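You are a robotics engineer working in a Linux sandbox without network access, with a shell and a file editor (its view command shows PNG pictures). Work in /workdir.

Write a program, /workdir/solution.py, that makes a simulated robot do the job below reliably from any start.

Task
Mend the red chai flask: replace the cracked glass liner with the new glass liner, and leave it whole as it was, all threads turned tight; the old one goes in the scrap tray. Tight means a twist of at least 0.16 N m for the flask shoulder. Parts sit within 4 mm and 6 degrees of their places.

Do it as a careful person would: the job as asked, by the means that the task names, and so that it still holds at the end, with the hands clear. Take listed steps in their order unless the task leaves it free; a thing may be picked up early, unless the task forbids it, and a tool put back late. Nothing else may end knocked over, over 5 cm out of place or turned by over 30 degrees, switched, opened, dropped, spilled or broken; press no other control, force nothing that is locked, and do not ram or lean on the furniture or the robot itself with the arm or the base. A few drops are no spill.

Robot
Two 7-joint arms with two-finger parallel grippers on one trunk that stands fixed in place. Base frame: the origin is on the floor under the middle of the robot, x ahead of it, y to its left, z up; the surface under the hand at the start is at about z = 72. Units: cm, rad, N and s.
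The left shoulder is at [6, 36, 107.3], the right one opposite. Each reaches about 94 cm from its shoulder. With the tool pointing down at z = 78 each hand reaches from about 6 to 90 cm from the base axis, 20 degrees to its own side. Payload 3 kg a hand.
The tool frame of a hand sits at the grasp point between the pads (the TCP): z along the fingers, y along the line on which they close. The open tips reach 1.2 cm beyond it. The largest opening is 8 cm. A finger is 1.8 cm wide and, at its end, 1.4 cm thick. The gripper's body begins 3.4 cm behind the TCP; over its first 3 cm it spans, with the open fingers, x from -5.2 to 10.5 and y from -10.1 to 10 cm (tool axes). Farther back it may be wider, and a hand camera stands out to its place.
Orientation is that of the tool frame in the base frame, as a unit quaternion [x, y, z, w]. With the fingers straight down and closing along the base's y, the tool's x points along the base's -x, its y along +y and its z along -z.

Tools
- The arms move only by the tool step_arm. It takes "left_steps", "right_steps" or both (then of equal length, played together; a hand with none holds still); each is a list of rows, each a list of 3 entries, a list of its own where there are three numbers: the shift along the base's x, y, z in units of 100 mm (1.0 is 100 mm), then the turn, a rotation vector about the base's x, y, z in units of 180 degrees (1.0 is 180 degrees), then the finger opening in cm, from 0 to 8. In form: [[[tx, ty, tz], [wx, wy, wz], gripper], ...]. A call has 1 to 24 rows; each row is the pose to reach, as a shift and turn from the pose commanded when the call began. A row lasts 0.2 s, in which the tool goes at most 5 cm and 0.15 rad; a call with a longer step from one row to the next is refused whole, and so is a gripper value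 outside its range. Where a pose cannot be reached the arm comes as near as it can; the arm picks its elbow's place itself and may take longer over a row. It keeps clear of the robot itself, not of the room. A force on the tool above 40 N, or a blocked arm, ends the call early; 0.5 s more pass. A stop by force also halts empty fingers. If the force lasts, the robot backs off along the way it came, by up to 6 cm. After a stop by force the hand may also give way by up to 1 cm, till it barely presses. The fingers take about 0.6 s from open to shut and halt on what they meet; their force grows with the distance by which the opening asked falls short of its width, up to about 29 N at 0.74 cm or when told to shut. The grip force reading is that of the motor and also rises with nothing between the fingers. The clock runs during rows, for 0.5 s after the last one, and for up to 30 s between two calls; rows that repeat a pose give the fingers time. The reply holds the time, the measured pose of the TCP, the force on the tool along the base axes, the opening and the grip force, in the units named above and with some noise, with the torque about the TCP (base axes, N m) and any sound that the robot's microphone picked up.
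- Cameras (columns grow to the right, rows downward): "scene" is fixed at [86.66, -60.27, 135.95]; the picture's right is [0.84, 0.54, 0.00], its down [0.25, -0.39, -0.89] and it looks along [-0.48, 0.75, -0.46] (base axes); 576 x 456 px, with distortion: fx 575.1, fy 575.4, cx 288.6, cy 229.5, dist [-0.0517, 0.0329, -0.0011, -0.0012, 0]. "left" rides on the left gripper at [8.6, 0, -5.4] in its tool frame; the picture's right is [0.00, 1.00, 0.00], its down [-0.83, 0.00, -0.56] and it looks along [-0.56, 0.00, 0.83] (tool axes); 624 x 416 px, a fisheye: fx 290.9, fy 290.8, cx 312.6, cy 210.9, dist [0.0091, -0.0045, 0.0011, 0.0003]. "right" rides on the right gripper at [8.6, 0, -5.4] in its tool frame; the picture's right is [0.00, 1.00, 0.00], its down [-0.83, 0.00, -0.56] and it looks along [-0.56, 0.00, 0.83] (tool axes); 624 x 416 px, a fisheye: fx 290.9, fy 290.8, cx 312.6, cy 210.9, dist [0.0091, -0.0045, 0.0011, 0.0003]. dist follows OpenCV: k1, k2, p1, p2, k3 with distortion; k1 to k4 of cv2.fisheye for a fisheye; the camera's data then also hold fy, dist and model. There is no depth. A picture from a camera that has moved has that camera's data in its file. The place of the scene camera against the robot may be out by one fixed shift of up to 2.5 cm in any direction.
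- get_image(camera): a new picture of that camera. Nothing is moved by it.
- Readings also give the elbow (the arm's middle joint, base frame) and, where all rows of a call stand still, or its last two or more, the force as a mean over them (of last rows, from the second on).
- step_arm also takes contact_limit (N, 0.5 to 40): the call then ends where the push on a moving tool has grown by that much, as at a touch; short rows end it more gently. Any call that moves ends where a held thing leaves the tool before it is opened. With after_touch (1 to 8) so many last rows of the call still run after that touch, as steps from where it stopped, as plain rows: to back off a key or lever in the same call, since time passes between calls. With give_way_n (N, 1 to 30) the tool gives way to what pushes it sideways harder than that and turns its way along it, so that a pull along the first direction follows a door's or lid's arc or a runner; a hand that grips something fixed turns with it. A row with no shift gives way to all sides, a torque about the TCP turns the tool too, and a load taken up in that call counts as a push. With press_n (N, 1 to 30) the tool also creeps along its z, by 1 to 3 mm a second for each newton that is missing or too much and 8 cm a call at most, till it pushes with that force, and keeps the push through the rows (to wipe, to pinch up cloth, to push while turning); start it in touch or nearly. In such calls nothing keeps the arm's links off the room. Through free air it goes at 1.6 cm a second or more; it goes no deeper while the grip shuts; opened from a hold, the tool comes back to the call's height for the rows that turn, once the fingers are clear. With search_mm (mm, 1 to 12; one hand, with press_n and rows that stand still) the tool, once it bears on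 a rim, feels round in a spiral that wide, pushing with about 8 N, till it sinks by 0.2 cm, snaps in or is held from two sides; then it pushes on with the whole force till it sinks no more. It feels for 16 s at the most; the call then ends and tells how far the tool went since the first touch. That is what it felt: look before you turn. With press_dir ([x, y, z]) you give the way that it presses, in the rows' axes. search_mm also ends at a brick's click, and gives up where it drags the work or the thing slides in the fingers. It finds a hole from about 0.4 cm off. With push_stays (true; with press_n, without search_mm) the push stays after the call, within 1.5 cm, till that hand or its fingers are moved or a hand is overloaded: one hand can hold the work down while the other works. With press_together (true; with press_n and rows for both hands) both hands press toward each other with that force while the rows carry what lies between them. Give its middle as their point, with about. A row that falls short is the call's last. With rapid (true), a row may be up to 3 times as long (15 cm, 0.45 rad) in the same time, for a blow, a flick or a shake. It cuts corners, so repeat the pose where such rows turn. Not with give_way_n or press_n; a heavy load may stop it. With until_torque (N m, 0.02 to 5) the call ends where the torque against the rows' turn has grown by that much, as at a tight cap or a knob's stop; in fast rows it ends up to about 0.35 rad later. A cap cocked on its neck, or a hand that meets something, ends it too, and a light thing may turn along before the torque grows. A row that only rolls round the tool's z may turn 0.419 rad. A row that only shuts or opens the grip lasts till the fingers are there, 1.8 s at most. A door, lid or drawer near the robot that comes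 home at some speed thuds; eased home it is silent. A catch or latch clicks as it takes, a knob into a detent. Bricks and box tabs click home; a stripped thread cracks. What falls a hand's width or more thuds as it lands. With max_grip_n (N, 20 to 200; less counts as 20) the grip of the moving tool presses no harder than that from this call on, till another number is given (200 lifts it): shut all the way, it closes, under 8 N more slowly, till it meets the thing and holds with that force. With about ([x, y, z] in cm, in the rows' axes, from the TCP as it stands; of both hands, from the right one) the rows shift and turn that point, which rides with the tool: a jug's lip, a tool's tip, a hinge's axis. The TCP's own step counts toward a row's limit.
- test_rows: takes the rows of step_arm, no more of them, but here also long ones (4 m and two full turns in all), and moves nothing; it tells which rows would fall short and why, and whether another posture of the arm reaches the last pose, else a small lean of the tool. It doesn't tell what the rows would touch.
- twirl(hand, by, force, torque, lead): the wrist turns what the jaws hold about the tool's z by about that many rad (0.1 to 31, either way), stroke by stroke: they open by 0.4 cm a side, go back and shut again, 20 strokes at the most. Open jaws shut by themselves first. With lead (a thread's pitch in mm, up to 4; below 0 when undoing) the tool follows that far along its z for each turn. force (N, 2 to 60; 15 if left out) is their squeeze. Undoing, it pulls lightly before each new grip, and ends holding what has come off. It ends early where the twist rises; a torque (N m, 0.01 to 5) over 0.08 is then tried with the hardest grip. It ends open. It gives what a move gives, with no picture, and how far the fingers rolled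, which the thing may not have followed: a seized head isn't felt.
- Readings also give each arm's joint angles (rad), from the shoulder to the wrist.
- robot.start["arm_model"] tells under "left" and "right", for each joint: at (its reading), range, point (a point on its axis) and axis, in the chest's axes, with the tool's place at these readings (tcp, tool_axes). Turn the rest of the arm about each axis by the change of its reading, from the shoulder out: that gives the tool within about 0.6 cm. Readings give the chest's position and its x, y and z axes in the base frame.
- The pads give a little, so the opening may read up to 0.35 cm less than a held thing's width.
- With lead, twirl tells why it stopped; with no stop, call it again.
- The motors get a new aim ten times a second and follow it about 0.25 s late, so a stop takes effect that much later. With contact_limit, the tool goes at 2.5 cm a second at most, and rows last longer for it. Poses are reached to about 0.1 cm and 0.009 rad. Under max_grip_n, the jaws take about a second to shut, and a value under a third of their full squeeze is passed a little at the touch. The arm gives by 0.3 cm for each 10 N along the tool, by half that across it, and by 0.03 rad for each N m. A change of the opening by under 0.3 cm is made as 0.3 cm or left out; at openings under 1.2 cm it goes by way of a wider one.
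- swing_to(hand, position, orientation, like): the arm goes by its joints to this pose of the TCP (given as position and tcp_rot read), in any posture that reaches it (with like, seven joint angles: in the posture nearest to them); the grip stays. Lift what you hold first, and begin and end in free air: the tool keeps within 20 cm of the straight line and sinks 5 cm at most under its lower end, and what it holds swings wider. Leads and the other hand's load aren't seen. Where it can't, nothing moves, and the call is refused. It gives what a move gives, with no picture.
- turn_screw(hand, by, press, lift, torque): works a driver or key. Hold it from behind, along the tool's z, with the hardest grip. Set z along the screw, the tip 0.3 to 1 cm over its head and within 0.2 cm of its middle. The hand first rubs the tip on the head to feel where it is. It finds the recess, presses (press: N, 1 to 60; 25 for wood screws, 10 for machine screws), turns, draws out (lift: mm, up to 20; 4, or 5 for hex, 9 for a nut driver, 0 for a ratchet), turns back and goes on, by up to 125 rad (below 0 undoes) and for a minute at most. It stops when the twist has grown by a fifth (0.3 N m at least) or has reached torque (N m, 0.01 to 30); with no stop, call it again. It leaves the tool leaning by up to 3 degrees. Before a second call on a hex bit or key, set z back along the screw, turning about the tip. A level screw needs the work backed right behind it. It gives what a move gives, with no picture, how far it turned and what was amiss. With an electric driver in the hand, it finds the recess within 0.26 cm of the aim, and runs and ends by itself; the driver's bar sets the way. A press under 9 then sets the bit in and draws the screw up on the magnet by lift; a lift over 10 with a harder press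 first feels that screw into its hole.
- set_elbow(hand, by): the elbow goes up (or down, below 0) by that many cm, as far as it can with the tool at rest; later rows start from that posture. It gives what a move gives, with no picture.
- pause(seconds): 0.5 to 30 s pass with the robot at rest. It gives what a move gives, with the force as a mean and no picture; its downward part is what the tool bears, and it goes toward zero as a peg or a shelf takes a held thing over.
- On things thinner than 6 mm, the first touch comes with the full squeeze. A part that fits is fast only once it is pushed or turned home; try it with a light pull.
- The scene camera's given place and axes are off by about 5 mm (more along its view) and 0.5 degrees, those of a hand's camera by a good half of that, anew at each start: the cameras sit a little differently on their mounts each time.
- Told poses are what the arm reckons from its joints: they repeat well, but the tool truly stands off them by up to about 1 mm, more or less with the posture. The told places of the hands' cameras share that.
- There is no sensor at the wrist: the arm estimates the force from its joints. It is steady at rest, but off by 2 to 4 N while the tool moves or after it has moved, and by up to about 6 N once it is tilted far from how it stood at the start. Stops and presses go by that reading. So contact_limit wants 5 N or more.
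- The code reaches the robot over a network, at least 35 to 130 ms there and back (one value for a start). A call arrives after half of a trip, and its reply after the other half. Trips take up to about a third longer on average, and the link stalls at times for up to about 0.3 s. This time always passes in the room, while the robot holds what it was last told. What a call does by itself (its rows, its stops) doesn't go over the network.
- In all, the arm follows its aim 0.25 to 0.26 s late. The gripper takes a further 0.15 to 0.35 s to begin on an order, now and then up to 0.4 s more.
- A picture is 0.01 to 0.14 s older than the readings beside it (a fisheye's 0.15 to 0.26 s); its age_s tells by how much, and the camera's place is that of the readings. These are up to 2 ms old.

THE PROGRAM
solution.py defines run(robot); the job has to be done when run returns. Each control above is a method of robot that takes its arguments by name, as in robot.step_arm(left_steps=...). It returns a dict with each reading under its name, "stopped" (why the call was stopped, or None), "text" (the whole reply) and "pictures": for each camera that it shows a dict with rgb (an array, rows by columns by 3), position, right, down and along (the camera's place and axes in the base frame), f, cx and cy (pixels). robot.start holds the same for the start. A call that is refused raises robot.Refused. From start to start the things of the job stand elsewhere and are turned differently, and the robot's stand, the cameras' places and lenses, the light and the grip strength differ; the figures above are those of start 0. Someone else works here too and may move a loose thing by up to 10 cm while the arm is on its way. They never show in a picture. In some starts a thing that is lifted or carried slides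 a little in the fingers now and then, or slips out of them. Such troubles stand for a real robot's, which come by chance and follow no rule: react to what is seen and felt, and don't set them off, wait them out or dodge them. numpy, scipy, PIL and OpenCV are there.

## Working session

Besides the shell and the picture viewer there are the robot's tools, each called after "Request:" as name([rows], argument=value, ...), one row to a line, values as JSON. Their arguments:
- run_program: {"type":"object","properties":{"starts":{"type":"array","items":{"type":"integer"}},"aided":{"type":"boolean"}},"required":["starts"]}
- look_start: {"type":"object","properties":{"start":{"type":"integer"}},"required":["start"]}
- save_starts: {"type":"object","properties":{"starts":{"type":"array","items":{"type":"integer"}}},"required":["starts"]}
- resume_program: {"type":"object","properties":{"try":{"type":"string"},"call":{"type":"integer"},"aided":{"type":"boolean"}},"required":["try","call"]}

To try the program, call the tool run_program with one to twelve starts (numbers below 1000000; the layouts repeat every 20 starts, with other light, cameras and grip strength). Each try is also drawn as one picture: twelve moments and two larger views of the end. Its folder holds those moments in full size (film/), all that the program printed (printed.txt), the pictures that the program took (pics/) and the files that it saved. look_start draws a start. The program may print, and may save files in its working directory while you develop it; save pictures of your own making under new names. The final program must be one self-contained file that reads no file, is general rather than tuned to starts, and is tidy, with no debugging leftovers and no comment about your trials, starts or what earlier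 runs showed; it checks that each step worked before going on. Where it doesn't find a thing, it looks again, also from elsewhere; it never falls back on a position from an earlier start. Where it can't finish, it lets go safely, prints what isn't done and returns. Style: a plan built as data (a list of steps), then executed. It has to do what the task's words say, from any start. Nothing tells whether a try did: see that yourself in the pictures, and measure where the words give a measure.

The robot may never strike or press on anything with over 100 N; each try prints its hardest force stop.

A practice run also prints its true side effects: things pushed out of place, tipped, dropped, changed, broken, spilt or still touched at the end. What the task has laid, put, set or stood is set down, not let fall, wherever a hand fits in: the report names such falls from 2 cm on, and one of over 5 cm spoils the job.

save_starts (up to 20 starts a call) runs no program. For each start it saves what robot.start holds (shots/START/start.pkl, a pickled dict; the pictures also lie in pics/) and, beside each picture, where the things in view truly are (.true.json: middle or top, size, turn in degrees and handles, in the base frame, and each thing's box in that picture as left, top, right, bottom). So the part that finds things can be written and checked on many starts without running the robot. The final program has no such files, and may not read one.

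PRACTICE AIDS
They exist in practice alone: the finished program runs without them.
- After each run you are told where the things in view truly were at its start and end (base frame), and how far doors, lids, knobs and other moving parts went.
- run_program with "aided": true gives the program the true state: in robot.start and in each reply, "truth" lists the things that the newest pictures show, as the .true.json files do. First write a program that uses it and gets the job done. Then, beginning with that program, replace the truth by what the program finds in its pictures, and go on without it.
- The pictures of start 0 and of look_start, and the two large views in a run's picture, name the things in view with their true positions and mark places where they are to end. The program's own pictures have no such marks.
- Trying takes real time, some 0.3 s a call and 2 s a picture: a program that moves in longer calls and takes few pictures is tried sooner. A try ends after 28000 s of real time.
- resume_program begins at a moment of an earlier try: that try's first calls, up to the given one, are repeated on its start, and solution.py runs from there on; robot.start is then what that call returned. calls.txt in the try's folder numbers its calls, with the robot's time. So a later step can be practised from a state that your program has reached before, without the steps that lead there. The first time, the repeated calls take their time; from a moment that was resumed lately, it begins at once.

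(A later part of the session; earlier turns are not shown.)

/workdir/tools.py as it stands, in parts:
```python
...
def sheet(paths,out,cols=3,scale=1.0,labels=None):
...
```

```bash
cd /workdir && ls -la && cat kit.py && cat cam.py && cat tools.py && cat e9.py
```

```text
total 92
drwxr-xr-x  7 agent agent 4096 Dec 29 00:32 .
drwxr-xr-x 22 root  root  4096 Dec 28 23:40 ..
-rw-r--r--  1 agent agent 1683 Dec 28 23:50 cam.py
-rw-r--r--  1 agent agent  459 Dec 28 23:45 e1.py
-rw-r--r--  1 agent agent  287 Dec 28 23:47 e2.py
-rw-r--r--  1 agent agent  703 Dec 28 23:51 e3.py
-rw-r--r--  1 agent agent  545 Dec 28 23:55 e4.py
-rw-r--r--  1 agent agent  709 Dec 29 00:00 e5.py
-rw-r--r--  1 agent agent  827 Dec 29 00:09 e6.py
-rw-r--r--  1 agent agent 2562 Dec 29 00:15 e7.py
-rw-r--r--  1 agent agent 1845 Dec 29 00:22 e8.py
-rw-r--r--  1 agent agent  384 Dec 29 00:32 e9.py
-rw-r--r--  1 agent agent 2244 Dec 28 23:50 kin.py
-rw-r--r--  1 agent agent 2942 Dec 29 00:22 kit.py
-rwxr-xr-x  1 agent agent   40 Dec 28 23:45 mk.sh
drwxr-xr-x  2 agent agent 4096 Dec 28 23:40 pics
drwxr-xr-x 12 agent agent 4096 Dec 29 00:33 runs
drwxr-xr-x 22 agent agent 4096 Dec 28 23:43 shots
-rw-r--r--  1 agent agent 3326 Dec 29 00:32 solution.py
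drwxr-xr-x  3 agent agent 4096 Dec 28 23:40 start0
-rw-r--r--  1 agent agent  580 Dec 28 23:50 t1.py
drwxr-xr-x  2 agent agent 4096 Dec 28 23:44 tmp
-rw-r--r--  1 agent agent  740 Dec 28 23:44 tools.py
import numpy as np, cv2
from scipy.spatial.transform import Rotation as Rot
def down(yaw):
    return Rot.from_euler('z',yaw,degrees=True)*Rot.from_quat([0,1,0,0])
class K:
    def __init__(s,robot):
        s.r=robot; s.last=robot.start; s.truth={}; s.up(robot.start,quiet=True)
        s.g={'left':8.0,'right':8.0}
    def up(s,rep,quiet=False,tag=''):
        s.last={**s.last,**rep}
        for t in rep.get('truth',[]) or []:
            s.truth[t['name']]=t
        if not quiet: print('--',tag,'|',' | '.join(l for l in rep['text'].split('\n') if not any(w in l for w in('elbow','chest','joint ang','right_','ft_force'))))
        return rep
    def pos(s,h): return np.array(s.last[h+'_position'])
    def rot(s,h): return Rot.from_quat(s.last[h+'_tcp_rot'])
    def rows(s,h,p,R=None,g=None,v=3.0,w=0.14,hold=0):
        d=np.array(p,float)-s.pos(h); rv=np.zeros(3) if R is None else (R*s.rot(h).inv()).as_rotvec()
        n=max(1,int(np.ceil(max(np.linalg.norm(d)/v,np.linalg.norm(rv)/w))))
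        g=s.g[h] if g is None else g
        return n,[[list(d*k/n/10),list(rv*k/n/np.pi),g] for k in list(range(1,n+1))+[n]*hold]
    def go(s,h,p,R=None,g=None,v=3.0,w=0.14,hold=0,quiet=True,**kw):
        if g is not None: s.g[h]=g
        for _ in range(10):
            n,rows=s.rows(h,p,R,g,v,w,hold)
            rep=s.up(s.r.step_arm(**{h+'_steps':rows[:24]},**kw),quiet,f'go {h} {np.round(p,2)}')
            if rep['stopped']: print('STOPPED',rep['stopped'],[l for l in rep['text'].split('\n') if not l.startswith(('left','right','chest','time','stopped'))]); break
            if n<=24: break
        if quiet: print('go',h,np.round(p,2),'->',s.pos(h),'F',rep[h+'_ft_force'],'T',rep[h+'_wrist_torque'],'w',rep[h+'_gripper_width'],rep[h+'_grip_force'],[l for l in rep['text'].split('\n') if not l.startswith(('left','right','chest','time','stopped'))] or '')
        return rep
    def grip(s,h,g,**kw):
        s.g[h]=g
        rep=s.up(s.r.step_arm(**{h+'_steps':[[[0,0,0],[0,0,0],g]]*2},**kw),True)
        print('grip',h,g,'->',s.pos(h),'F',rep[h+'_ft_force'],'T',rep[h+'_wrist_torque'],'w',rep[h+'_gripper_width'],rep[h+'_grip_force'])
        return rep
    def pic(s,c,show=True):
        rep=s.up(s.r.get_image(camera=c),True)
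        if show:
            for t in rep.get('truth',[]) or []:
                if not any(k in t['name'] for k in('scrap','scale','ladle','spoon','bowl','pestle','mortar','jug')): print('   T',t['name'],t.get('centre'),t.get('yaw'),'tilt',t.get('tilt'),t.get('foot_top_z'))
        return rep['pictures'][c]
    def call(s,name,**kw):
        return s.up(getattr(s.r,name)(**kw),False,f'{name} {kw}')
def side(az,pitch,camup=True):
    a=np.radians(az);p=np.radians(pitch)
    z=np.array([-np.cos(a)*np.cos(p),-np.sin(a)*np.cos(p),-np.sin(p)])
    up=np.array([-np.cos(a)*np.sin(p),-np.sin(a)*np.sin(p),np.cos(p)])
    x=up if camup else -up
    return Rot.from_matrix(np.c_[x,np.cross(z,x),z])
import numpy as np,cv2,json
def load(path):
    d=json.load(open(path[:-4]+'.json')); d={k:(np.array(v) if isinstance(v,list) else v) for k,v in d.items()}
    d['rgb']=cv2.imread(path)[:,:,::-1].copy(); return d
def proj(c,P):
    P=np.asarray(P,float)-c['position']; x=P@c['right'];y=P@c['down'];z=P@c['along'];k=c['dist']
    if c['model']=='fisheye':
        r=np.hypot(x,y)+1e-9;t=np.arctan2(r,z);d=t*(1+k[0]*t**2+k[1]*t**4+k[2]*t**6+k[3]*t**8);u=d*x/r;v=d*y/r
    else:
        a=x/z;b=y/z;r2=a*a+b*b;g=1+k[0]*r2+k[1]*r2*r2+k[4]*r2**3
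        u=a*g+2*k[2]*a*b+k[3]*(r2+2*a*a);v=b*g+k[2]*(r2+2*b*b)+2*k[3]*a*b
    return np.stack([c['f']*u+c['cx'],c['fy']*v+c['cy']],-1)
def ray(c,uv):
    uv=np.asarray(uv,float);u=(uv[...,0]-c['cx'])/c['f'];v=(uv[...,1]-c['cy'])/c['fy'];k=c['dist']
    if c['model']=='fisheye':
        d=np.hypot(u,v)+1e-9;t=d.copy()
        for _ in range(6): t=d/(1+k[0]*t**2+k[1]*t**4+k[2]*t**6+k[3]*t**8)
        x,y,z=np.sin(t)*u/d,np.sin(t)*v/d,np.cos(t)
    else:
        x,y=u.copy(),v.copy()
        for _ in range(6):
            r2=x*x+y*y;g=1+k[0]*r2+k[1]*r2*r2
            x,y=(u-2*k[2]*x*y-k[3]*(r2+2*x*x))/g,(v-k[2]*(r2+2*y*y)-2*k[3]*x*y)/g
        z=np.ones_like(x)
    D=x[...,None]*c['right']+y[...,None]*c['down']+z[...,None]*c['along']
    return D/np.linalg.norm(D,axis=-1,keepdims=True)
def hit(c,uv,z):
    D=ray(c,uv);return c['position']+D*((z-c['position'][2])/D[...,2])[...,None]
def ortho(c,z,x0,x1,y0,y1,res):
    X,Y=np.meshgrid(np.arange(x1,x0,-res),np.arange(y1,y0,-res),indexing='ij')
    uv=proj(c,np.stack([X,Y,np.full_like(X,z)],-1)).astype(np.float32)
    return cv2.remap(c['rgb'],uv[...,0],uv[...,1],cv2.INTER_LINEAR)
import cv2,numpy as np,sys
def sheet(paths,out,cols=3,scale=1.0,labels=None):
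    ims=[cv2.imread(p) if isinstance(p,str) else p for p in paths]
    ims=[cv2.resize(i,None,fx=scale,fy=scale,interpolation=cv2.INTER_CUBIC if scale>1 else cv2.INTER_AREA) for i in ims]
    h=max(i.shape[0] for i in ims);w=max(i.shape[1] for i in ims)
    rows=(len(ims)+cols-1)//cols
    S=np.zeros((rows*h,cols*w,3),np.uint8)
    for k,i in enumerate(ims):
        i=i.copy()
        l=labels[k] if labels else (paths[k][-28:] if isinstance(paths[k],str) else str(k))
        cv2.putText(i,l,(4,14),0,0.45,(0,0,0),3);cv2.putText(i,l,(4,14),0,0.45,(0,255,255),1)
        S[k//cols*h:k//cols*h+i.shape[0],k%cols*w:k%cols*w+i.shape[1]]=i
    cv2.imwrite(out,S)
def run(robot):
    k=K(robot); k.g={'left':7,'right':0}
    def sh():
        rep=k.up(k.r.get_image(camera='right'),True)
        print('    ',[(t['name'],t['centre'],t['yaw'],t['tilt']) for t in rep['truth'] if t['name'] in('flask shoulder','flask casing')])
    for t in [0.2,0.3,0.45,0.7,1.0]:
        rep=k.call('twirl',hand='left',by=1.0,force=25,lead=4,torque=t)
        sh()
```

```bash
cd /workdir && cat kin.py && ls shots/0 shots/0/pics && cat shots/0/pics/000_scene.true.json | head -150 && ls runs runs/*/ | head -100
```

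```text
import numpy as np, pickle
from scipy.spatial.transform import Rotation as Rot
from scipy.optimize import least_squares
S=pickle.load(open('/workdir/shots/0/start.pkl','rb'))
CH=np.array([0,0,107.3])
def rod(a,t):
    K=np.array([[0,-a[2],a[1]],[a[2],0,-a[0]],[-a[1],a[0],0]])
    return np.eye(3)+np.sin(t)*K+(1-np.cos(t))*K@K
class Arm:
    def __init__(s,h):
        m=S['arm_model'][h]; s.at=np.array(m['at']); s.rng=np.array(m['range']); s.pt=np.array(m['point'])+CH
        s.ax=np.array(m['axis']); s.ax/=np.linalg.norm(s.ax,axis=1)[:,None]; s.tcp=np.array(m['tcp'])+CH; s.R=Rot.from_matrix(np.array(m['tool_axes']).T).as_matrix()
    def fk(s,q):
        R=np.eye(3);t=np.zeros(3);P=[];A=[]
        for i in range(7):
            P.append(R@s.pt[i]+t);A.append(R@s.ax[i])
            r=rod(s.ax[i],q[i]-s.at[i]); t=t+R@(s.pt[i]-r@s.pt[i]); R=R@r
        return R@s.tcp+t,R@s.R,np.array(P),np.array(A)
    def ik(s,p,Rt,q0,margin=0.05,it=80):
        q=np.array(q0,float); lo=s.rng[:,0]+margin; hi=s.rng[:,1]-margin; mid=(lo+hi)/2
        for k in range(it):
            x,R,P,A=s.fk(q)
            e=np.r_[(p-x)/30,Rot.from_matrix(Rt@R.T).as_rotvec()]
            J=np.vstack([np.cross(A,x-P).T/30,A.T])
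            if np.linalg.norm(e)<1e-3 and k>0: return q,True
            W=np.ones(7)
            for _ in range(2):
                Jw=J*W; dq=W*(Jw.T@np.linalg.solve(Jw@Jw.T+1e-3*np.eye(6),e))
                W=np.where(((q>=hi-1e-6)&(dq>0))|((q<=lo+1e-6)&(dq<0)),0.0,W)
            dq*=min(1,0.3/ (np.abs(dq).max()+1e-9))
            q=np.clip(q+dq,lo,hi)
        return q,False
def side(az,pitch,camup):
    """az: direction from the flask to the hand; pitch: downward tilt"""
    a=np.radians(az);p=np.radians(pitch)
    z=np.array([-np.cos(a)*np.cos(p),-np.sin(a)*np.cos(p),-np.sin(p)])
    up=np.array([-np.cos(a)*np.sin(p),-np.sin(a)*np.sin(p),np.cos(p)])
    x=up if camup else -up
    return np.c_[x,np.cross(z,x),z]
def down(yaw): return (Rot.from_euler('z',yaw,degrees=True)*Rot.from_quat([0,1,0,0])).as_matrix()
def track(arm,q,p,R,n=25):
    x,R0,_,_=arm.fk(q); rv=Rot.from_matrix(R@R0.T).as_rotvec()
    for k in range(1,n+1):
        q,ok=arm.ik(x+(p-x)*k/n,Rot.from_rotvec(rv*k/n).as_matrix()@R0,q)
    return q,ok
shots/0:
pics
start.pkl

shots/0/pics:
000_left.json
000_left.png
000_left.true.json
000_right.json
000_right.png
000_right.true.json
000_scene.json
000_scene.png
000_scene.true.json
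{"time_s": 0.0, "things": [{"name": "new glass liner", "centre": [49.0, -12.8, 80.6], "size": [5.8, 5.5, 17.2], "yaw": -1.0, "tilt": 0, "foot_top_z": [72.0, 89.2], "box": [217, 316, 263, 435]}, {"name": "flask shoulder", "centre": [59.5, 3.0, 88.3], "size": [7.5, 7.3, 7.4], "yaw": -90.0, "tilt": 0, "foot_top_z": [84.6, 92.0], "box": [337, 289, 391, 334]}, {"name": "red flask cup", "centre": [59.5, 3.0, 91.8], "size": [6.2, 6.2, 5.9], "yaw": -90.0, "tilt": 0, "foot_top_z": [88.8, 94.7], "box": [344, 247, 392, 306]}, {"name": "scrap", "top": [64.1, 17.0, 72.4], "size": [10.4, 19.4], "yaw": -94.0}, {"name": "flask casing", "centre": [59.5, 1.0, 79.0], "size": [11.2, 7.2, 14.0], "yaw": -90.0, "tilt": 0, "foot_top_z": [72.0, 86.0], "box": [335, 322, 388, 400]}, {"name": "scrap tray", "centre": [64.1, 17.0, 73.7], "size": [11.0, 20.0, 3.5], "yaw": -94.0, "tilt": 0, "foot_top_z": [72.0, 75.5], "box": [385, 296, 490, 375]}]}runs:
002_start1
003_start0
004_start0
005_start15
006_start15
007_start15
008_start4
009_start15
010_start15
011_start15

runs/002_start1/:
pics

runs/003_start0/:
calls.txt
film
film.png
pics
printed.txt
solution.py

runs/004_start0/:
calls.txt
film
film.png
pics
printed.txt
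solution.py

runs/005_start15/:
calls.txt
film
film.png
pics
printed.txt
solution.py

runs/006_start15/:
calls.txt
film
film.png
pics
printed.txt
solution.py

runs/007_start15/:
calls.txt
film
film.png
pics
printed.txt
solution.py

runs/008_start4/:
calls.txt
film
film.png
pics
printed.txt
solution.py

runs/009_start15/:
calls.txt
film
film.png
pics
printed.txt
solution.py

runs/010_start15/:
calls.txt
film
film.png
pics
printed.txt
solution.py

runs/011_start15/:
calls.txt
film
film.png
pics
printed.txt
solution.py
```

View /workdir/start0/pics/000_scene.png

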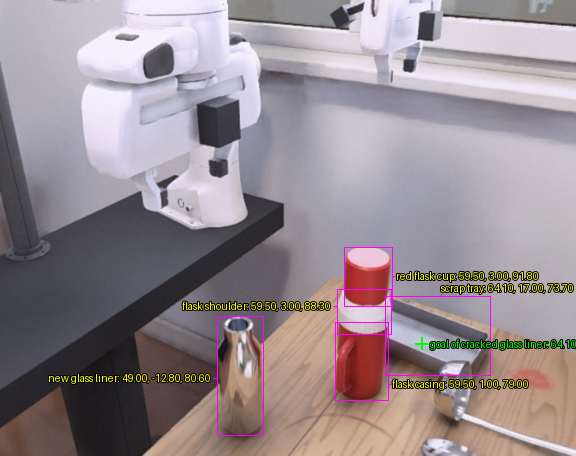

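```bash
cd /workdir && cat e7.py e8.py && python3 -c "
from tools import *
sheet([f'shots/{i}/pics/000_scene.png' for i in range(20)],'tmp/a.png',5,0.66)
"; for i in 7 8 9 10 11; do ls runs/0*${i}_start*/pics | grep png | tr '\n' ' '; echo; done
```

```text
def run(robot):
    k=K(robot)
    c=np.array(k.truth['red flask cup']['centre'])[:2]
    P=lambda xy,z:[xy[0],xy[1],z]
    R=side(-90,10)
    k.go('right',[c[0],c[1]-22,100],side(-90,70))
    k.go('right',[c[0],c[1]-22,92],R)
    k.go('right',[c[0],c[1]-14,81],R,g=4)
    k.go('right',[c[0],c[1]-6.8,79.3],R,v=1)
    k.grip('right',0)
    k.go('left',P(c,100),down(0))
    k.go('left',P(c,92.3),down(0),v=1.5)
    k.grip('left',0)
    k.pic('right')
    for z in np.arange(92.5,95.6,0.3):
        k.go('left',P(c,z),down(0),hold=2)
    k.pic('right')
    k.go('left',P(c,101),down(0),v=1)
    k.pic('left')
    cp=[67,31]
    k.go('left',P(cp,101),down(0))
    k.go('left',P(cp,76.5),down(0))
    k.go('left',P(cp,74.5),down(0),v=0.5,contact_limit=5)
    k.grip('left',8)
    k.go('left',P(cp,85),down(0)); k.pic('left')
    k.go('left',P(cp,101),down(0))
    k.go('left',P(c,101),down(0)); k.pic('left')
    k.go('left',P(c,96),down(0)); k.pic('left',False)
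    k.go('left',P(c,90.9),down(0),v=1,contact_limit=8); k.pic('left',False)
    k.grip('left',0)
    k.pic('left')
    k.call('twirl',hand='left',by=-25,force=25,lead=-3)
    k.pic('right')
    k.g['left']=0
    p=k.pos('left')
    k.go('left',p+[0,0,2],v=0.5)
    k.go('left',p+[0,0,7],v=1)
    k.go('left',p+[0,0,8],down(0))
    k.pic('left')
    sp=[76,30]
    k.go('left',P(sp,100),down(0))
    k.go('left',P(sp,79.5),down(0))
    k.go('left',P(sp,77),down(0),v=0.5,contact_limit=5)
    k.grip('left',8)
    k.go('left',P(sp,87),down(0)); k.pic('left')
    k.go('left',P(sp,101),down(0))
    k.go('left',P(c,98),down(0),g=6); k.pic('left')
    k.go('left',P(c,98),down(-90)); k.pic('left',False)
    k.go('left',P(c,90),down(-90),v=1.5)
    k.grip('left',4.1)
    k.go('left',P(c,94),down(-90),v=1)
    k.go('left',P(cp,94),down(0))
    k.go('left',P(cp,80),down(0))
    k.go('left',P(cp,78),down(0),v=0.5,contact_limit=5)
    k.grip('left',6)
    k.go('left',P(cp,87),down(0)); k.pic('left')
    k.go('left',P(cp,101),down(0))
    k.go('left',P(c,98),down(-90),g=5); k.pic('left')
    k.go('left',P(c,89.2),down(-90),v=1.5); k.pic('left',False)
    k.grip('left',0,max_grip_n=20)
    k.go('left',P(c,91),down(-90),v=0.3)
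    k.pic('left')
    k.go('left',P(c,104),down(-90),v=1.5)
    k.pic('right')
    tp=[49.4,27.7]
    k.go('left',P(tp,104),down(-90),v=2)
    k.pic('scene')
    k.go('left',P(tp,90),down(-90),v=2)
    k.go('left',P(tp,88),down(-90),v=0.5,contact_limit=5)
    k.grip('left',5)
    k.go('left',P(tp,98),down(-90));k.pic('left')
    k.go('left',P(c,98),down(-90));k.pic('left')
def run(robot):
    k=K(robot); k.g={'left':5,'right':0}
    c=np.array([54.45,13.0]); cp=[67,31]; sp=[76,30]; tp=[49.4,27.7]; lp=[42.3,9.3]
    P=lambda xy,z:[xy[0],xy[1],z]
    k.go('left',P(c,89.0),down(-90),v=1.5)
    k.grip('left',0,max_grip_n=200)
    k.go('left',P(c,104),down(-90),v=1.5)
    k.pic('right')
    k.go('left',P(tp,104),down(-90),v=2)
    k.go('left',P(tp,90),down(-90),v=2)
    k.go('left',P(tp,88),down(-90),v=0.5,contact_limit=5)
    k.grip('left',5.5)
    k.go('left',P(tp,98),down(-90));k.pic('left')
    k.go('left',P(c,98),down(0));k.pic('left',False)
    k.go('left',P(lp,98),down(0));k.pic('left',False)
    k.go('left',P(lp,88.4),down(0),v=1.5);k.pic('left',False)
    k.grip('left',0)
    k.go('left',P(lp,103.5),down(0),v=1.5)
    k.go('left',P(c+[0.3,0],103.5),down(0),v=1.5);k.pic('left');k.pic('right',False)
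    k.go('left',P(c+[0.3,0],99),down(0),v=0.5,contact_limit=5);k.pic('right')
    k.go('left',P(c+[0.3,0],88.5),down(0),v=0.5,contact_limit=5);k.pic('right')
    k.grip('left',6)
    k.go('left',P(c,98),down(0));k.pic('left')
    k.go('left',P(cp,98),down(0))
    k.go('left',P(cp,79.3),down(0),v=2)
    k.grip('left',0)
    k.go('left',P(cp,93),down(0),v=2)
    k.go('left',P(c,93),down(0),v=2);k.pic('left')
    k.go('left',P(c,89.5),down(0),v=0.5,contact_limit=5);k.pic('left')
    k.grip('left',6)
    k.go('left',P(c,98),down(0),g=8);k.pic('left')
    k.go('left',P(sp,98),down(0))
    k.go('left',P(sp,78.3),down(0),v=2)
    k.grip('left',0)
    k.go('left',P(sp,98),down(0),v=2)
    k.go('left',P(c,98),down(0),v=2)
    k.go('left',P(c,94),down(0),v=1,contact_limit=5)
    k.go('left',P(c,90.5),down(0),v=0.5,contact_limit=5);k.pic('right')
    for i in range(3):
        rep=k.call('twirl',hand='left',by=20,force=20,lead=4,torque=0.2)
        k.pic('right')
        if rep['stopped']: break
042_right.png 051_left.png 053_left.png 054_right.png 058_right.png 062_right.png 063_left.png 
000_left.png 000_right.png 000_scene.png 011_scene.png 024_scene.png 027_scene.png 031_scene.png 032_right.png 
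000_left.png 000_right.png 000_scene.png 012_right.png 026_right.png 028_left.png 036_left.png 040_left.png 042_left.png 044_left.png 047_left.png 050_right.png 055_left.png 062_left.png 065_left.png 068_left.png 078_left.png 082_left.png 084_left.png 087_left.png 089_right.png 092_scene.png 097_left.png 099_left.png 
100_left.png 105_right.png 112_left.png 114_left.png 116_left.png 118_left.png 123_left.png 124_right.png 126_right.png 129_right.png 132_left.png 139_left.png 141_left.png 144_left.png 153_right.png 156_right.png 
157_right.png 159_right.png 162_right.png 164_right.png 167_right.png 169_right.png 
```

View /workdir/tmp/a.png

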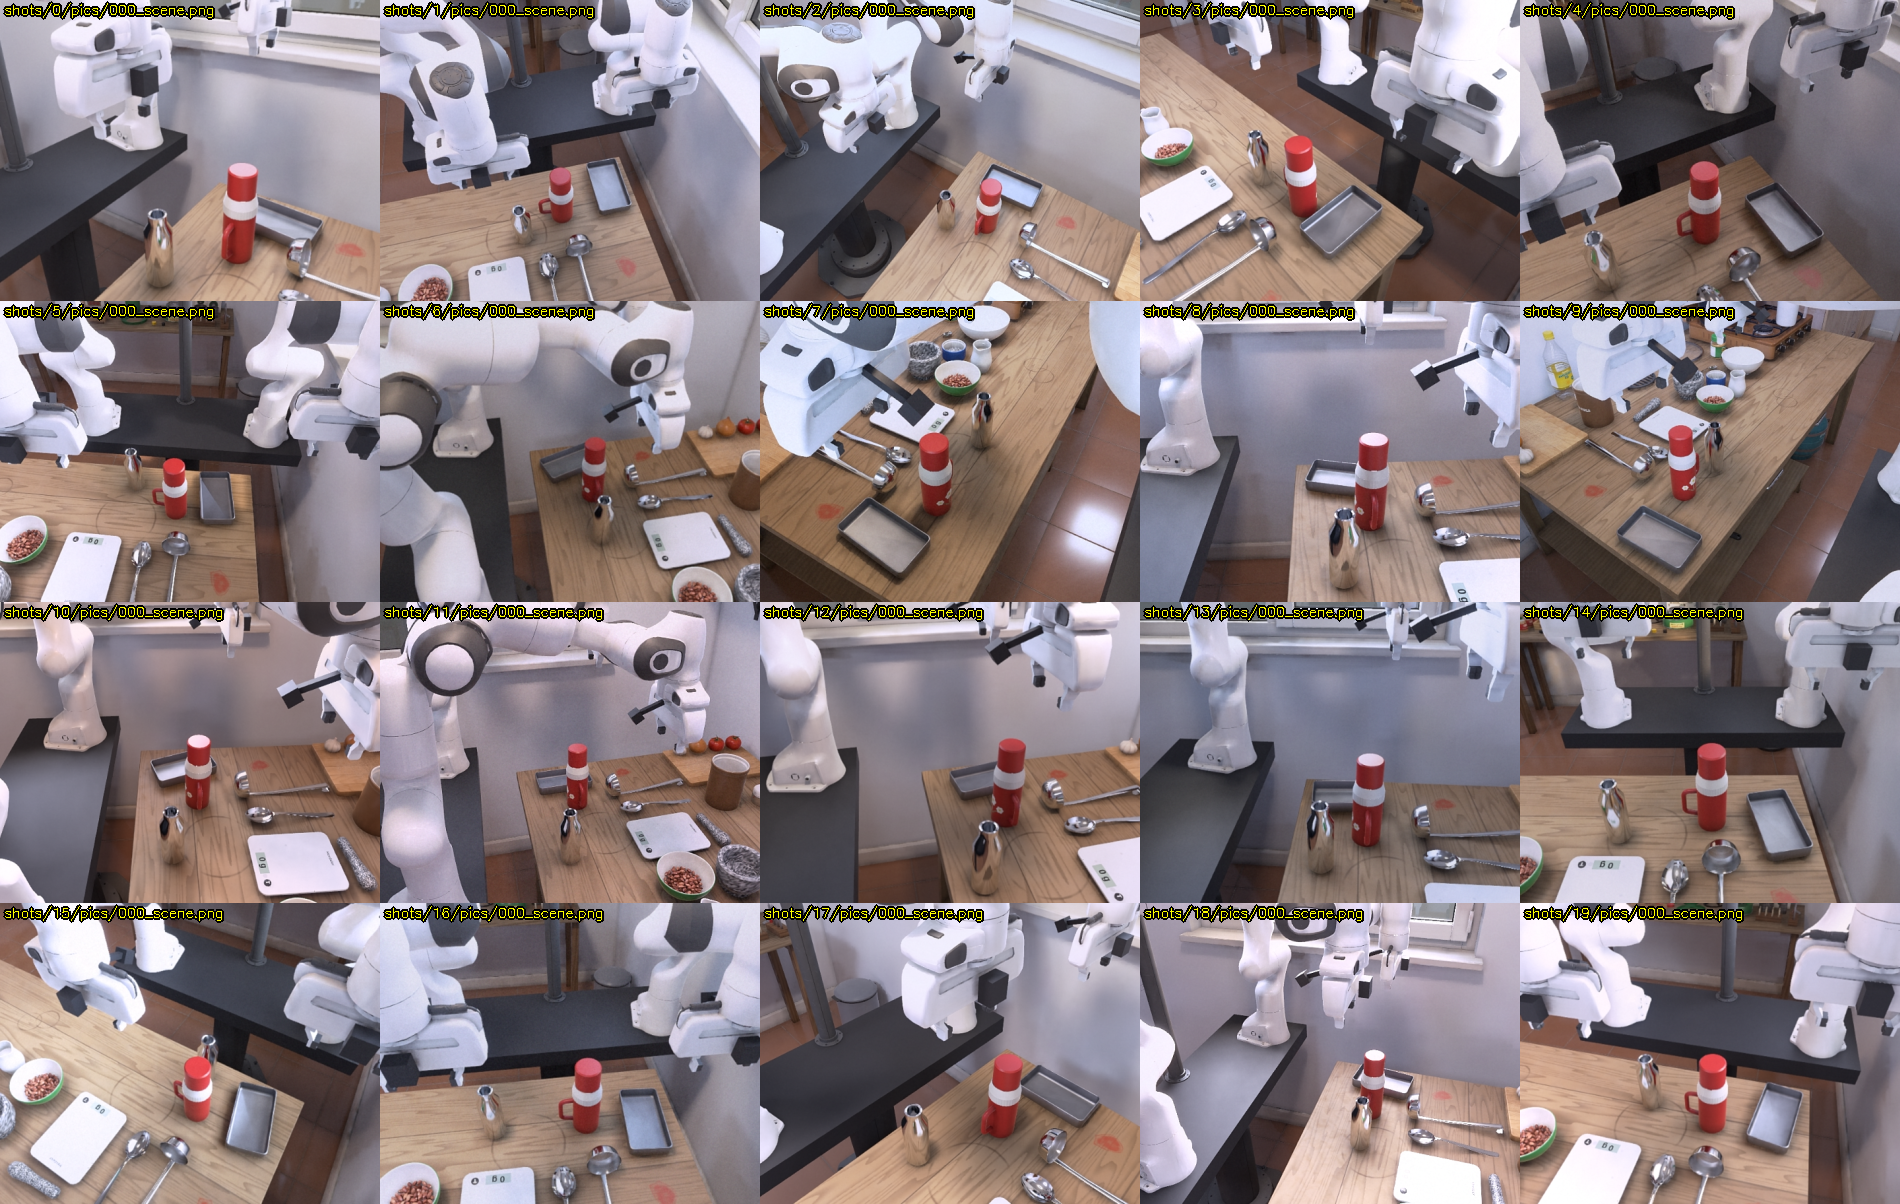

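```bash
cd /workdir && python3 -c "
from tools import *
import glob
p=sorted(glob.glob('runs/009_start15/pics/*_left.png'))
sheet(p[1:13],'tmp/a.png',3,1.0)
p=p[13:]+sorted(glob.glob('runs/010_start15/pics/*_left.png'))
sheet(p[:15],'tmp/b.png',3,1.0)
"; cat runs/009_start15/printed.txt | cut -c1-220 | head -120
```

```text
go right [ 54.5  -9.  100. ] -> [54.52 -9.   99.98] F [1.4, -0.6, 3.1] T [-0.08, 0.26, 0.16] w 8.0 0.2 q [0.449, 0.052, -0.005, 2.246, 0.476, 0.745, 1.681]
go right [54.5 -9.  92. ] -> [54.52 -8.98 92.05] F [5.5, -3.2, 2.3] T [-0.1, 0.17, 0.62] w 8.0 0.1 q [0.168, 0.393, 0.01, 2.26, 1.644, 1.328, 0.494]
go right [54.5 -1.  81. ] -> [54.44 -0.98 80.98] F [5.1, -4.4, 2.9] T [-0.12, 0.15, 0.56] w 4.0 0.1 q [0.271, 0.717, 0.072, 2.065, 1.801, 1.251, 0.344]
go right [54.5  6.2 79.3] -> [54.49  6.18 79.27] F [5.7, -5.2, 2.6] T [-0.15, 0.14, 0.66] w 4.0 0.0 q [0.346, 0.813, 0.138, 1.936, 1.887, 1.154, 0.347]
grip right 0 -> [54.49  6.18 79.27] F [5.3, -5.2, 2.6] T [-0.13, 0.15, 0.64] w 1.15 29.5
go left [ 54.5  13.  100. ] -> [54.51 13.01 99.98] F [-3.1, 0.6, 1.4] T [-0.06, -0.24, 0.1] w 8.0 0.0 q [0.171, 0.054, 0.274, 2.199, -0.021, 0.892, 0.459]
go left [54.5 13.  92.3] -> [54.46 13.01 92.27] F [-1.7, -0.4, -0.4] T [-0.01, -0.14, 0.11] w 8.0 0.1 q [0.18, 0.185, 0.264, 2.258, -0.073, 0.707, 0.496]
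grip left 0 -> [54.47 13.01 92.31] F [-1.6, -0.5, -0.4] T [-0.01, -0.14, 0.11] w 6.18 29.1
   T new glass liner [42.3, 9.3, 80.6] 93.0 tilt 0 [72.0, 89.2]
   T flask shoulder [54.5, 13.0, 88.3] -90.0 tilt 0 [84.6, 92.0]
   T red flask cup [54.5, 13.0, 91.8] -90.0 tilt 0 [88.8, 94.7]
   T flask casing [54.5, 11.0, 79.0] -90.0 tilt 0 [72.0, 86.0]
go left [54.5 13.  92.5] -> [54.5  12.99 92.33] F [-1.3, -0.8, -5.4] T [0.02, -0.15, 0.12] w 6.18 28.9 q [0.18, 0.183, 0.262, 2.258, -0.075, 0.707, 0.496]
go left [54.5 13.  92.8] -> [54.49 12.99 92.62] F [-0.3, -0.9, -10.6] T [0.25, -0.1, 0.06] w 6.18 28.9 q [0.183, 0.18, 0.262, 2.257, -0.08, 0.716, 0.503]
go left [54.5 13.  93.1] -> [54.56 12.95 93.51] F [-0.7, 2.4, 0.5] T [-0.34, -0.04, 0.02] w 6.18 28.8 q [0.173, 0.162, 0.269, 2.251, -0.042, 0.731, 0.473]
go left [54.5 13.  93.4] -> [54.5  13.03 93.34] F [0.8, 2.8, 0.2] T [-0.28, 0.14, 0.07] w 6.18 28.7 q [0.176, 0.164, 0.265, 2.253, -0.061, 0.731, 0.478]
go left [54.5 13.  93.7] -> [54.5  13.04 93.65] F [-0.2, 1.6, -1.2] T [-0.21, 0.03, 0.04] w 6.18 29.2 q [0.18, 0.157, 0.265, 2.255, -0.068, 0.731, 0.496]
go left [54.5 13.  94. ] -> [54.45 12.98 94.12] F [1.4, -0.1, -1.1] T [-0.06, 0.1, 0.11] w 6.18 29.4 q [0.178, 0.15, 0.267, 2.251, -0.056, 0.747, 0.485]
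go left [54.5 13.  94.3] -> [54.5  13.04 94.23] F [1.5, 2.1, -1.7] T [-0.2, 0.14, -0.02] w 6.18 28.2 q [0.176, 0.148, 0.267, 2.25, -0.056, 0.75, 0.476]
go left [54.5 13.  94.6] -> [54.51 12.98 94.63] F [-1.4, -0.9, -2.1] T [0.04, -0.07, 0.03] w 6.18 29.3 q [0.178, 0.143, 0.267, 2.241, -0.058, 0.766, 0.485]
go left [54.5 13.  94.9] -> [54.53 12.97 94.86] F [-2.2, -2.1, -1.4] T [0.13, -0.14, 0.02] w 6.18 28.7 q [0.178, 0.14, 0.267, 2.239, -0.056, 0.773, 0.483]
go left [54.5 13.  95.2] -> [54.51 12.98 95.19] F [-0.8, -0.2, -1.9] T [0.04, 0.0, -0.01] w 6.18 28.8 q [0.176, 0.129, 0.269, 2.244, -0.045, 0.77, 0.476]
go left [54.5 13.  95.5] -> [54.52 13.   95.54] F [-1.7, -0.3, -1.0] T [0.0, -0.1, 0.05] w 6.18 28.2 q [0.175, 0.124, 0.269, 2.243, -0.042, 0.778, 0.466]
   T new glass liner [42.3, 9.3, 80.6] 93.0 tilt 0 [72.0, 89.2]
   T flask shoulder [54.6, 13.0, 88.3] -91.0 tilt 0 [84.6, 92.0]
   T red flask cup [54.5, 13.0, 95.0] -91.0 tilt 0 [92.0, 98.0]
   T flask casing [54.5, 11.0, 79.0] -91.0 tilt 0 [72.0, 86.0]
go left [ 54.5  13.  101. ] -> [ 54.41  13.05 100.97] F [-1.8, 1.4, -0.6] T [-0.2, -0.18, -0.07] w 6.21 28.5 q [0.173, 0.038, 0.272, 2.19, -0.016, 0.918, 0.456]
   T new glass liner [42.3, 9.3, 80.6] 93.0 tilt 0 [72.0, 89.2]
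   T flask stopper [54.5, 13.0, 92.3] -91.0 tilt 0 [90.6, 93.9]
   T flask shoulder [54.6, 13.0, 88.3] -91.0 tilt 0 [84.6, 92.0]
   T red flask cup [54.4, 13.0, 100.4] -90.0 tilt 0 [97.5, 103.4]
   T flask casing [54.5, 11.0, 79.0] -91.0 tilt 0 [72.0, 86.0]
go left [ 67  31 101] -> [ 67.02  31.01 100.97] F [-0.9, 1.1, -0.9] T [-0.16, 0.01, 0.07] w 6.21 29.0 q [-0.019, 0.25, 0.108, 1.906, -0.03, 0.983, 0.099]
go left [67.  31.  76.5] -> [67.04 30.95 76.5 ] F [-2.1, 0.0, 0.7] T [-0.1, -0.1, 0.05] w 6.21 28.6 q [0.012, 0.686, 0.068, 1.944, -0.084, 0.513, 0.136]
STOPPED stopped in row 5 (left hand): the force on the tool changed by as much as was asked; the commanded pose now lies on the row's line, as far along as the tool got time_s: 38.4
left_position: [67.03, 31.01, 75.47]
left_tcp_rot: [0.001, 1.0, -0.001, 0.001]
left_ft_force: [0.9, 0.2, 0.9]
left_wrist_torque: [-0.06, 0.14, 0.0]
left_gripper_width: 6.21
left_grip_force: 29.3
left_joint angles: [0.014, 0.709, 0.065, 1.936, -0.086, 0.497, 0.136]
left_elbow: [32.81, 35.12, 125.89]
right_position: [54.46, 6.16, 79.3]
right_tcp_rot: [0.542, 0.543, 0.454, -0.454]
right_ft_force: [5.4, -4.4, 4.1]
right_wrist_torque: [-0.27, 0.05, 0.62]
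right_gripper_width: 1.15
right_grip_force: 28.6
right_joint angles: [0.346, 0.812, 0.138, 1.936, 1.887, 1.15, 0.349]
right_elbow: [32.49, -25.3, 123.07]
left joints allow a turn about the tool's z of: [4.363, -2.618]
chest position: [0.01, -0.01, 107.3]
chest axes: [[1.0, 0.0, 0.0], [0.0, 1.0, 0.0], [0.0, 0.0, 1.0]]
stopped in row 5 (left hand): the force on the tool changed by as much as was asked; the commanded pose now lies on the row's line, as far along as the tool got
go left [67.  31.  74.5] -> [67.03 31.01 75.47] F [0.9, 0.2, 0.9] T [-0.06, 0.14, 0.0] w 6.21 29.3 q [0.014, 0.709, 0.065, 1.936, -0.086, 0.497, 0.136]
grip left 8 -> [67.03 31.   75.47] F [0.5, 0.9, 0.2] T [-0.16, 0.11, 0.02] w 8.0 0.0
go left [67 31 85] -> [66.95 31.03 85.  ] F [-0.7, 1.4, 0.1] T [-0.15, -0.05, 0.08] w 8.0 0.0 q [0.0, 0.503, 0.082, 1.984, -0.056, 0.658, 0.122]
   T new glass liner [42.3, 9.3, 80.6] 93.0 tilt 0 [72.0, 89.2]
   T flask shoulder [54.6, 13.0, 88.3] -91.0 tilt 0 [84.6, 92.0]
   T red flask cup [67.1, 31.0, 74.9] -90.0 tilt 0 [72.0, 77.9]
   T flask casing [54.5, 11.0, 79.0] -91.0 tilt 0 [72.0, 86.0]
   T garlic bulb [104.0, 33.0, 76.8] -171.0 tilt 0 [74.2, 79.3]
go left [ 67  31 101] -> [ 67.03  31.01 100.94] F [-0.9, 1.4, 1.3] T [-0.15, -0.13, -0.04] w 8.0 0.0 q [-0.005, 0.253, 0.094, 1.901, -0.03, 0.993, 0.099]
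go left [ 54.5  13.  101. ] -> [ 54.46  12.95 101.08] F [-0.9, 1.3, 0.6] T [-0.26, -0.05, -0.06] w 8.0 0.1 q [0.195, 0.037, 0.251, 2.189, -0.017, 0.918, 0.457]
   T new glass liner [42.3, 9.3, 80.6] 93.0 tilt 0 [72.0, 89.2]
   T flask stopper [54.5, 13.0, 92.3] -91.0 tilt 0 [90.6, 93.9]
   T flask shoulder [54.6, 13.0, 88.3] -91.0 tilt 0 [84.6, 92.0]
   T red flask cup [67.1, 31.0, 74.9] -90.0 tilt 0 [72.0, 77.9]
   T flask casing [54.5, 11.0, 79.0] -91.0 tilt 0 [72.0, 86.0]
go left [54.5 13.  96. ] -> [54.49 12.97 95.99] F [-1.6, 0.8, 2.1] T [-0.14, -0.13, 0.07] w 8.0 0.1 q [0.197, 0.115, 0.248, 2.239, -0.037, 0.787, 0.468]
go left [54.5 13.  90.9] -> [54.54 13.06 90.88] F [-2.5, 0.2, 0.6] T [-0.11, -0.24, 0.13] w 8.0 0.1 q [0.208, 0.215, 0.234, 2.258, -0.082, 0.681, 0.501]
grip left 0 -> [54.54 13.02 90.91] F [-2.5, -0.9, 1.0] T [-0.07, -0.23, 0.12] w 5.47 29.3
   T new glass liner [42.3, 9.3, 80.6] 93.0 tilt 0 [72.0, 89.2]
   T flask stopper [54.5, 13.0, 92.3] -91.0 tilt 0 [90.6, 93.9]
   T flask shoulder [54.6, 13.0, 88.3] -91.0 tilt 0 [84.6, 92.0]
   T red flask cup [67.1, 31.0, 74.9] -90.0 tilt 0 [72.0, 77.9]
   T flask casing [54.5, 11.0, 79.0] -91.0 tilt 0 [72.0, 86.0]
-- twirl {'hand': 'left', 'by': -25, 'force': 25, 'lead': -3} | time_s: 113.6 | left_position: [54.44, 13.01, 91.76] | left_tcp_rot: [-0.574, 0.819, -0.002, -0.003] | left_ft_force: [-1.2, 1.2, -0.2] | left_mean force: [
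   T new glass liner [42.3, 9.3, 80.6] 93.0 tilt 0 [72.0, 89.2]
   T flask stopper [54.4, 13.0, 93.1] -21.0 tilt 0 [91.4, 94.7]
   T flask shoulder [54.4, 13.0, 89.1] -21.0 tilt 0 [85.4, 92.8]
   T red flask cup [67.1, 31.0, 74.9] -90.0 tilt 0 [72.0, 77.9]
   T flask casing [54.5, 11.0, 79.0] -90.0 tilt 0 [72.0, 86.0]
go left [54.44 13.01 93.76] -> [54.48 12.97 93.73] F [-2.5, 2.3, -2.9] T [-0.26, -0.23, 0.01] w 5.44 29.2 q [0.375, 0.152, 0.066, 2.251, -0.009, 0.737, 1.672]
go left [54.44 13.01 98.76] -> [54.44 13.07 98.76] F [-0.1, -0.2, -2.9] T [-0.02, 0.03, 0.01] w 5.44 28.6 q [0.374, 0.066, 0.07, 2.217, -0.002, 0.859, 1.665]
go left [54.44 13.01 99.76] -> [54.46 13.03 99.83] F [-3.4, 0.2, -3.4] T [-0.05, -0.18, -0.06] w 5.44 29.0 q [0.333, 0.054, 0.11, 2.201, -0.002, 0.892, 0.447]
   T new glass liner [42.3, 9.3, 80.6] 93.0 tilt 0 [72.0, 89.2]
   T flask stopper [54.4, 13.0, 100.5] -90.0 tilt 0 [98.8, 102.1]
   T flask shoulder [54.5, 13.0, 96.5] -90.0 tilt 0 [92.8, 100.2]
   T red flask cup [67.1, 31.0, 74.9] -90.0 tilt 0 [72.0, 77.9]
   T cracked glass liner [54.4, 13.1, 81.2] -90.0 tilt 0 [72.6, 89.8]
   T flask casing [54.5, 11.0, 79.0] -90.0 tilt 0 [72.0, 86.0]
go left [ 76  30 100] -> [76.03 29.95 99.9 ] F [-1.4, 1.2, -1.2] T [-0.21, -0.14, 0.05] w 5.44 29.1 q [0.103, 0.541, -0.021, 1.489, 0.012, 1.108, 0.08]
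go left [76.  30.  79.5] -> [75.92 30.   79.52] F [-2.7, 2.8, -0.1] T [-0.31, -0.3, 0.04] w 5.44 29.2 q [0.096, 0.834, -0.014, 1.548, 0.016, 0.757, 0.073]
STOPPED stopped in row 3 (left hand): the force on the tool changed by as much as was asked; the commanded pose now lies on the row's line, as far along as the tool got time_s: 125.7
left_position: [75.98, 30.03, 79.01]
left_tcp_rot: [0.002, 1.0, 0.0, 0.0]
left_ft_force: [-1.2, 0.6, 1.6]
left_wrist_torque: [-0.05, -0.07, 0.06]
left_gripper_width: 5.44
left_grip_force: 29.3
left_joint angles: [0.096, 0.846, -0.014, 1.541, 0.014, 0.754, 0.073]
left_elbow: [34.99, 33.29, 122.01]
right_position: [54.46, 6.16, 79.29]
right_tcp_rot: [0.542, 0.543, 0.453, -0.454]
right_ft_force: [5.0, -3.8, 3.3]
right_wrist_torque: [-0.37, 0.16, 0.5]
right_gripper_width: 1.15
right_grip_force: 29.2
right_joint angles: [0.344, 0.812, 0.14, 1.936, 1.887, 1.15, 0.349]
right_elbow: [32.49, -25.3, 123.07]
left joints allow a turn about the tool's z of: [4.189, -2.443]
chest position: [0.01, -0.01, 107.3]
chest axes: [[1.0, 0.0, 0.0], [0.0, 1.0, 0.0], [0.0, 0.0, 1.0]]
stopped in row 3 (left hand): the force on the tool changed by as much as was asked; the commanded pose now lies on the row's line, as far along as the tool got
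go left [76 30 77] -> [75.98 30.03 79.01] F [-1.2, 0.6, 1.6] T [-0.05, -0.07, 0.06] w 5.44 29.3 q [0.096, 0.846, -0.014, 1.541, 0.014, 0.754, 0.073]
grip left 8 -> [75.97 30.02 79.01] F [-1.3, 0.4, 1.4] T [-0.06, -0.08, 0.08] w 8.0 0.1
go left [76 30 87] -> [75.97 30.05 87.  ] F [0.9, 0.5, -0.3] T [-0.06, 0.01, 0.09] w 8.0 0.1 q [0.098, 0.702, -0.016, 1.569, 0.012, 0.871, 0.079]
```

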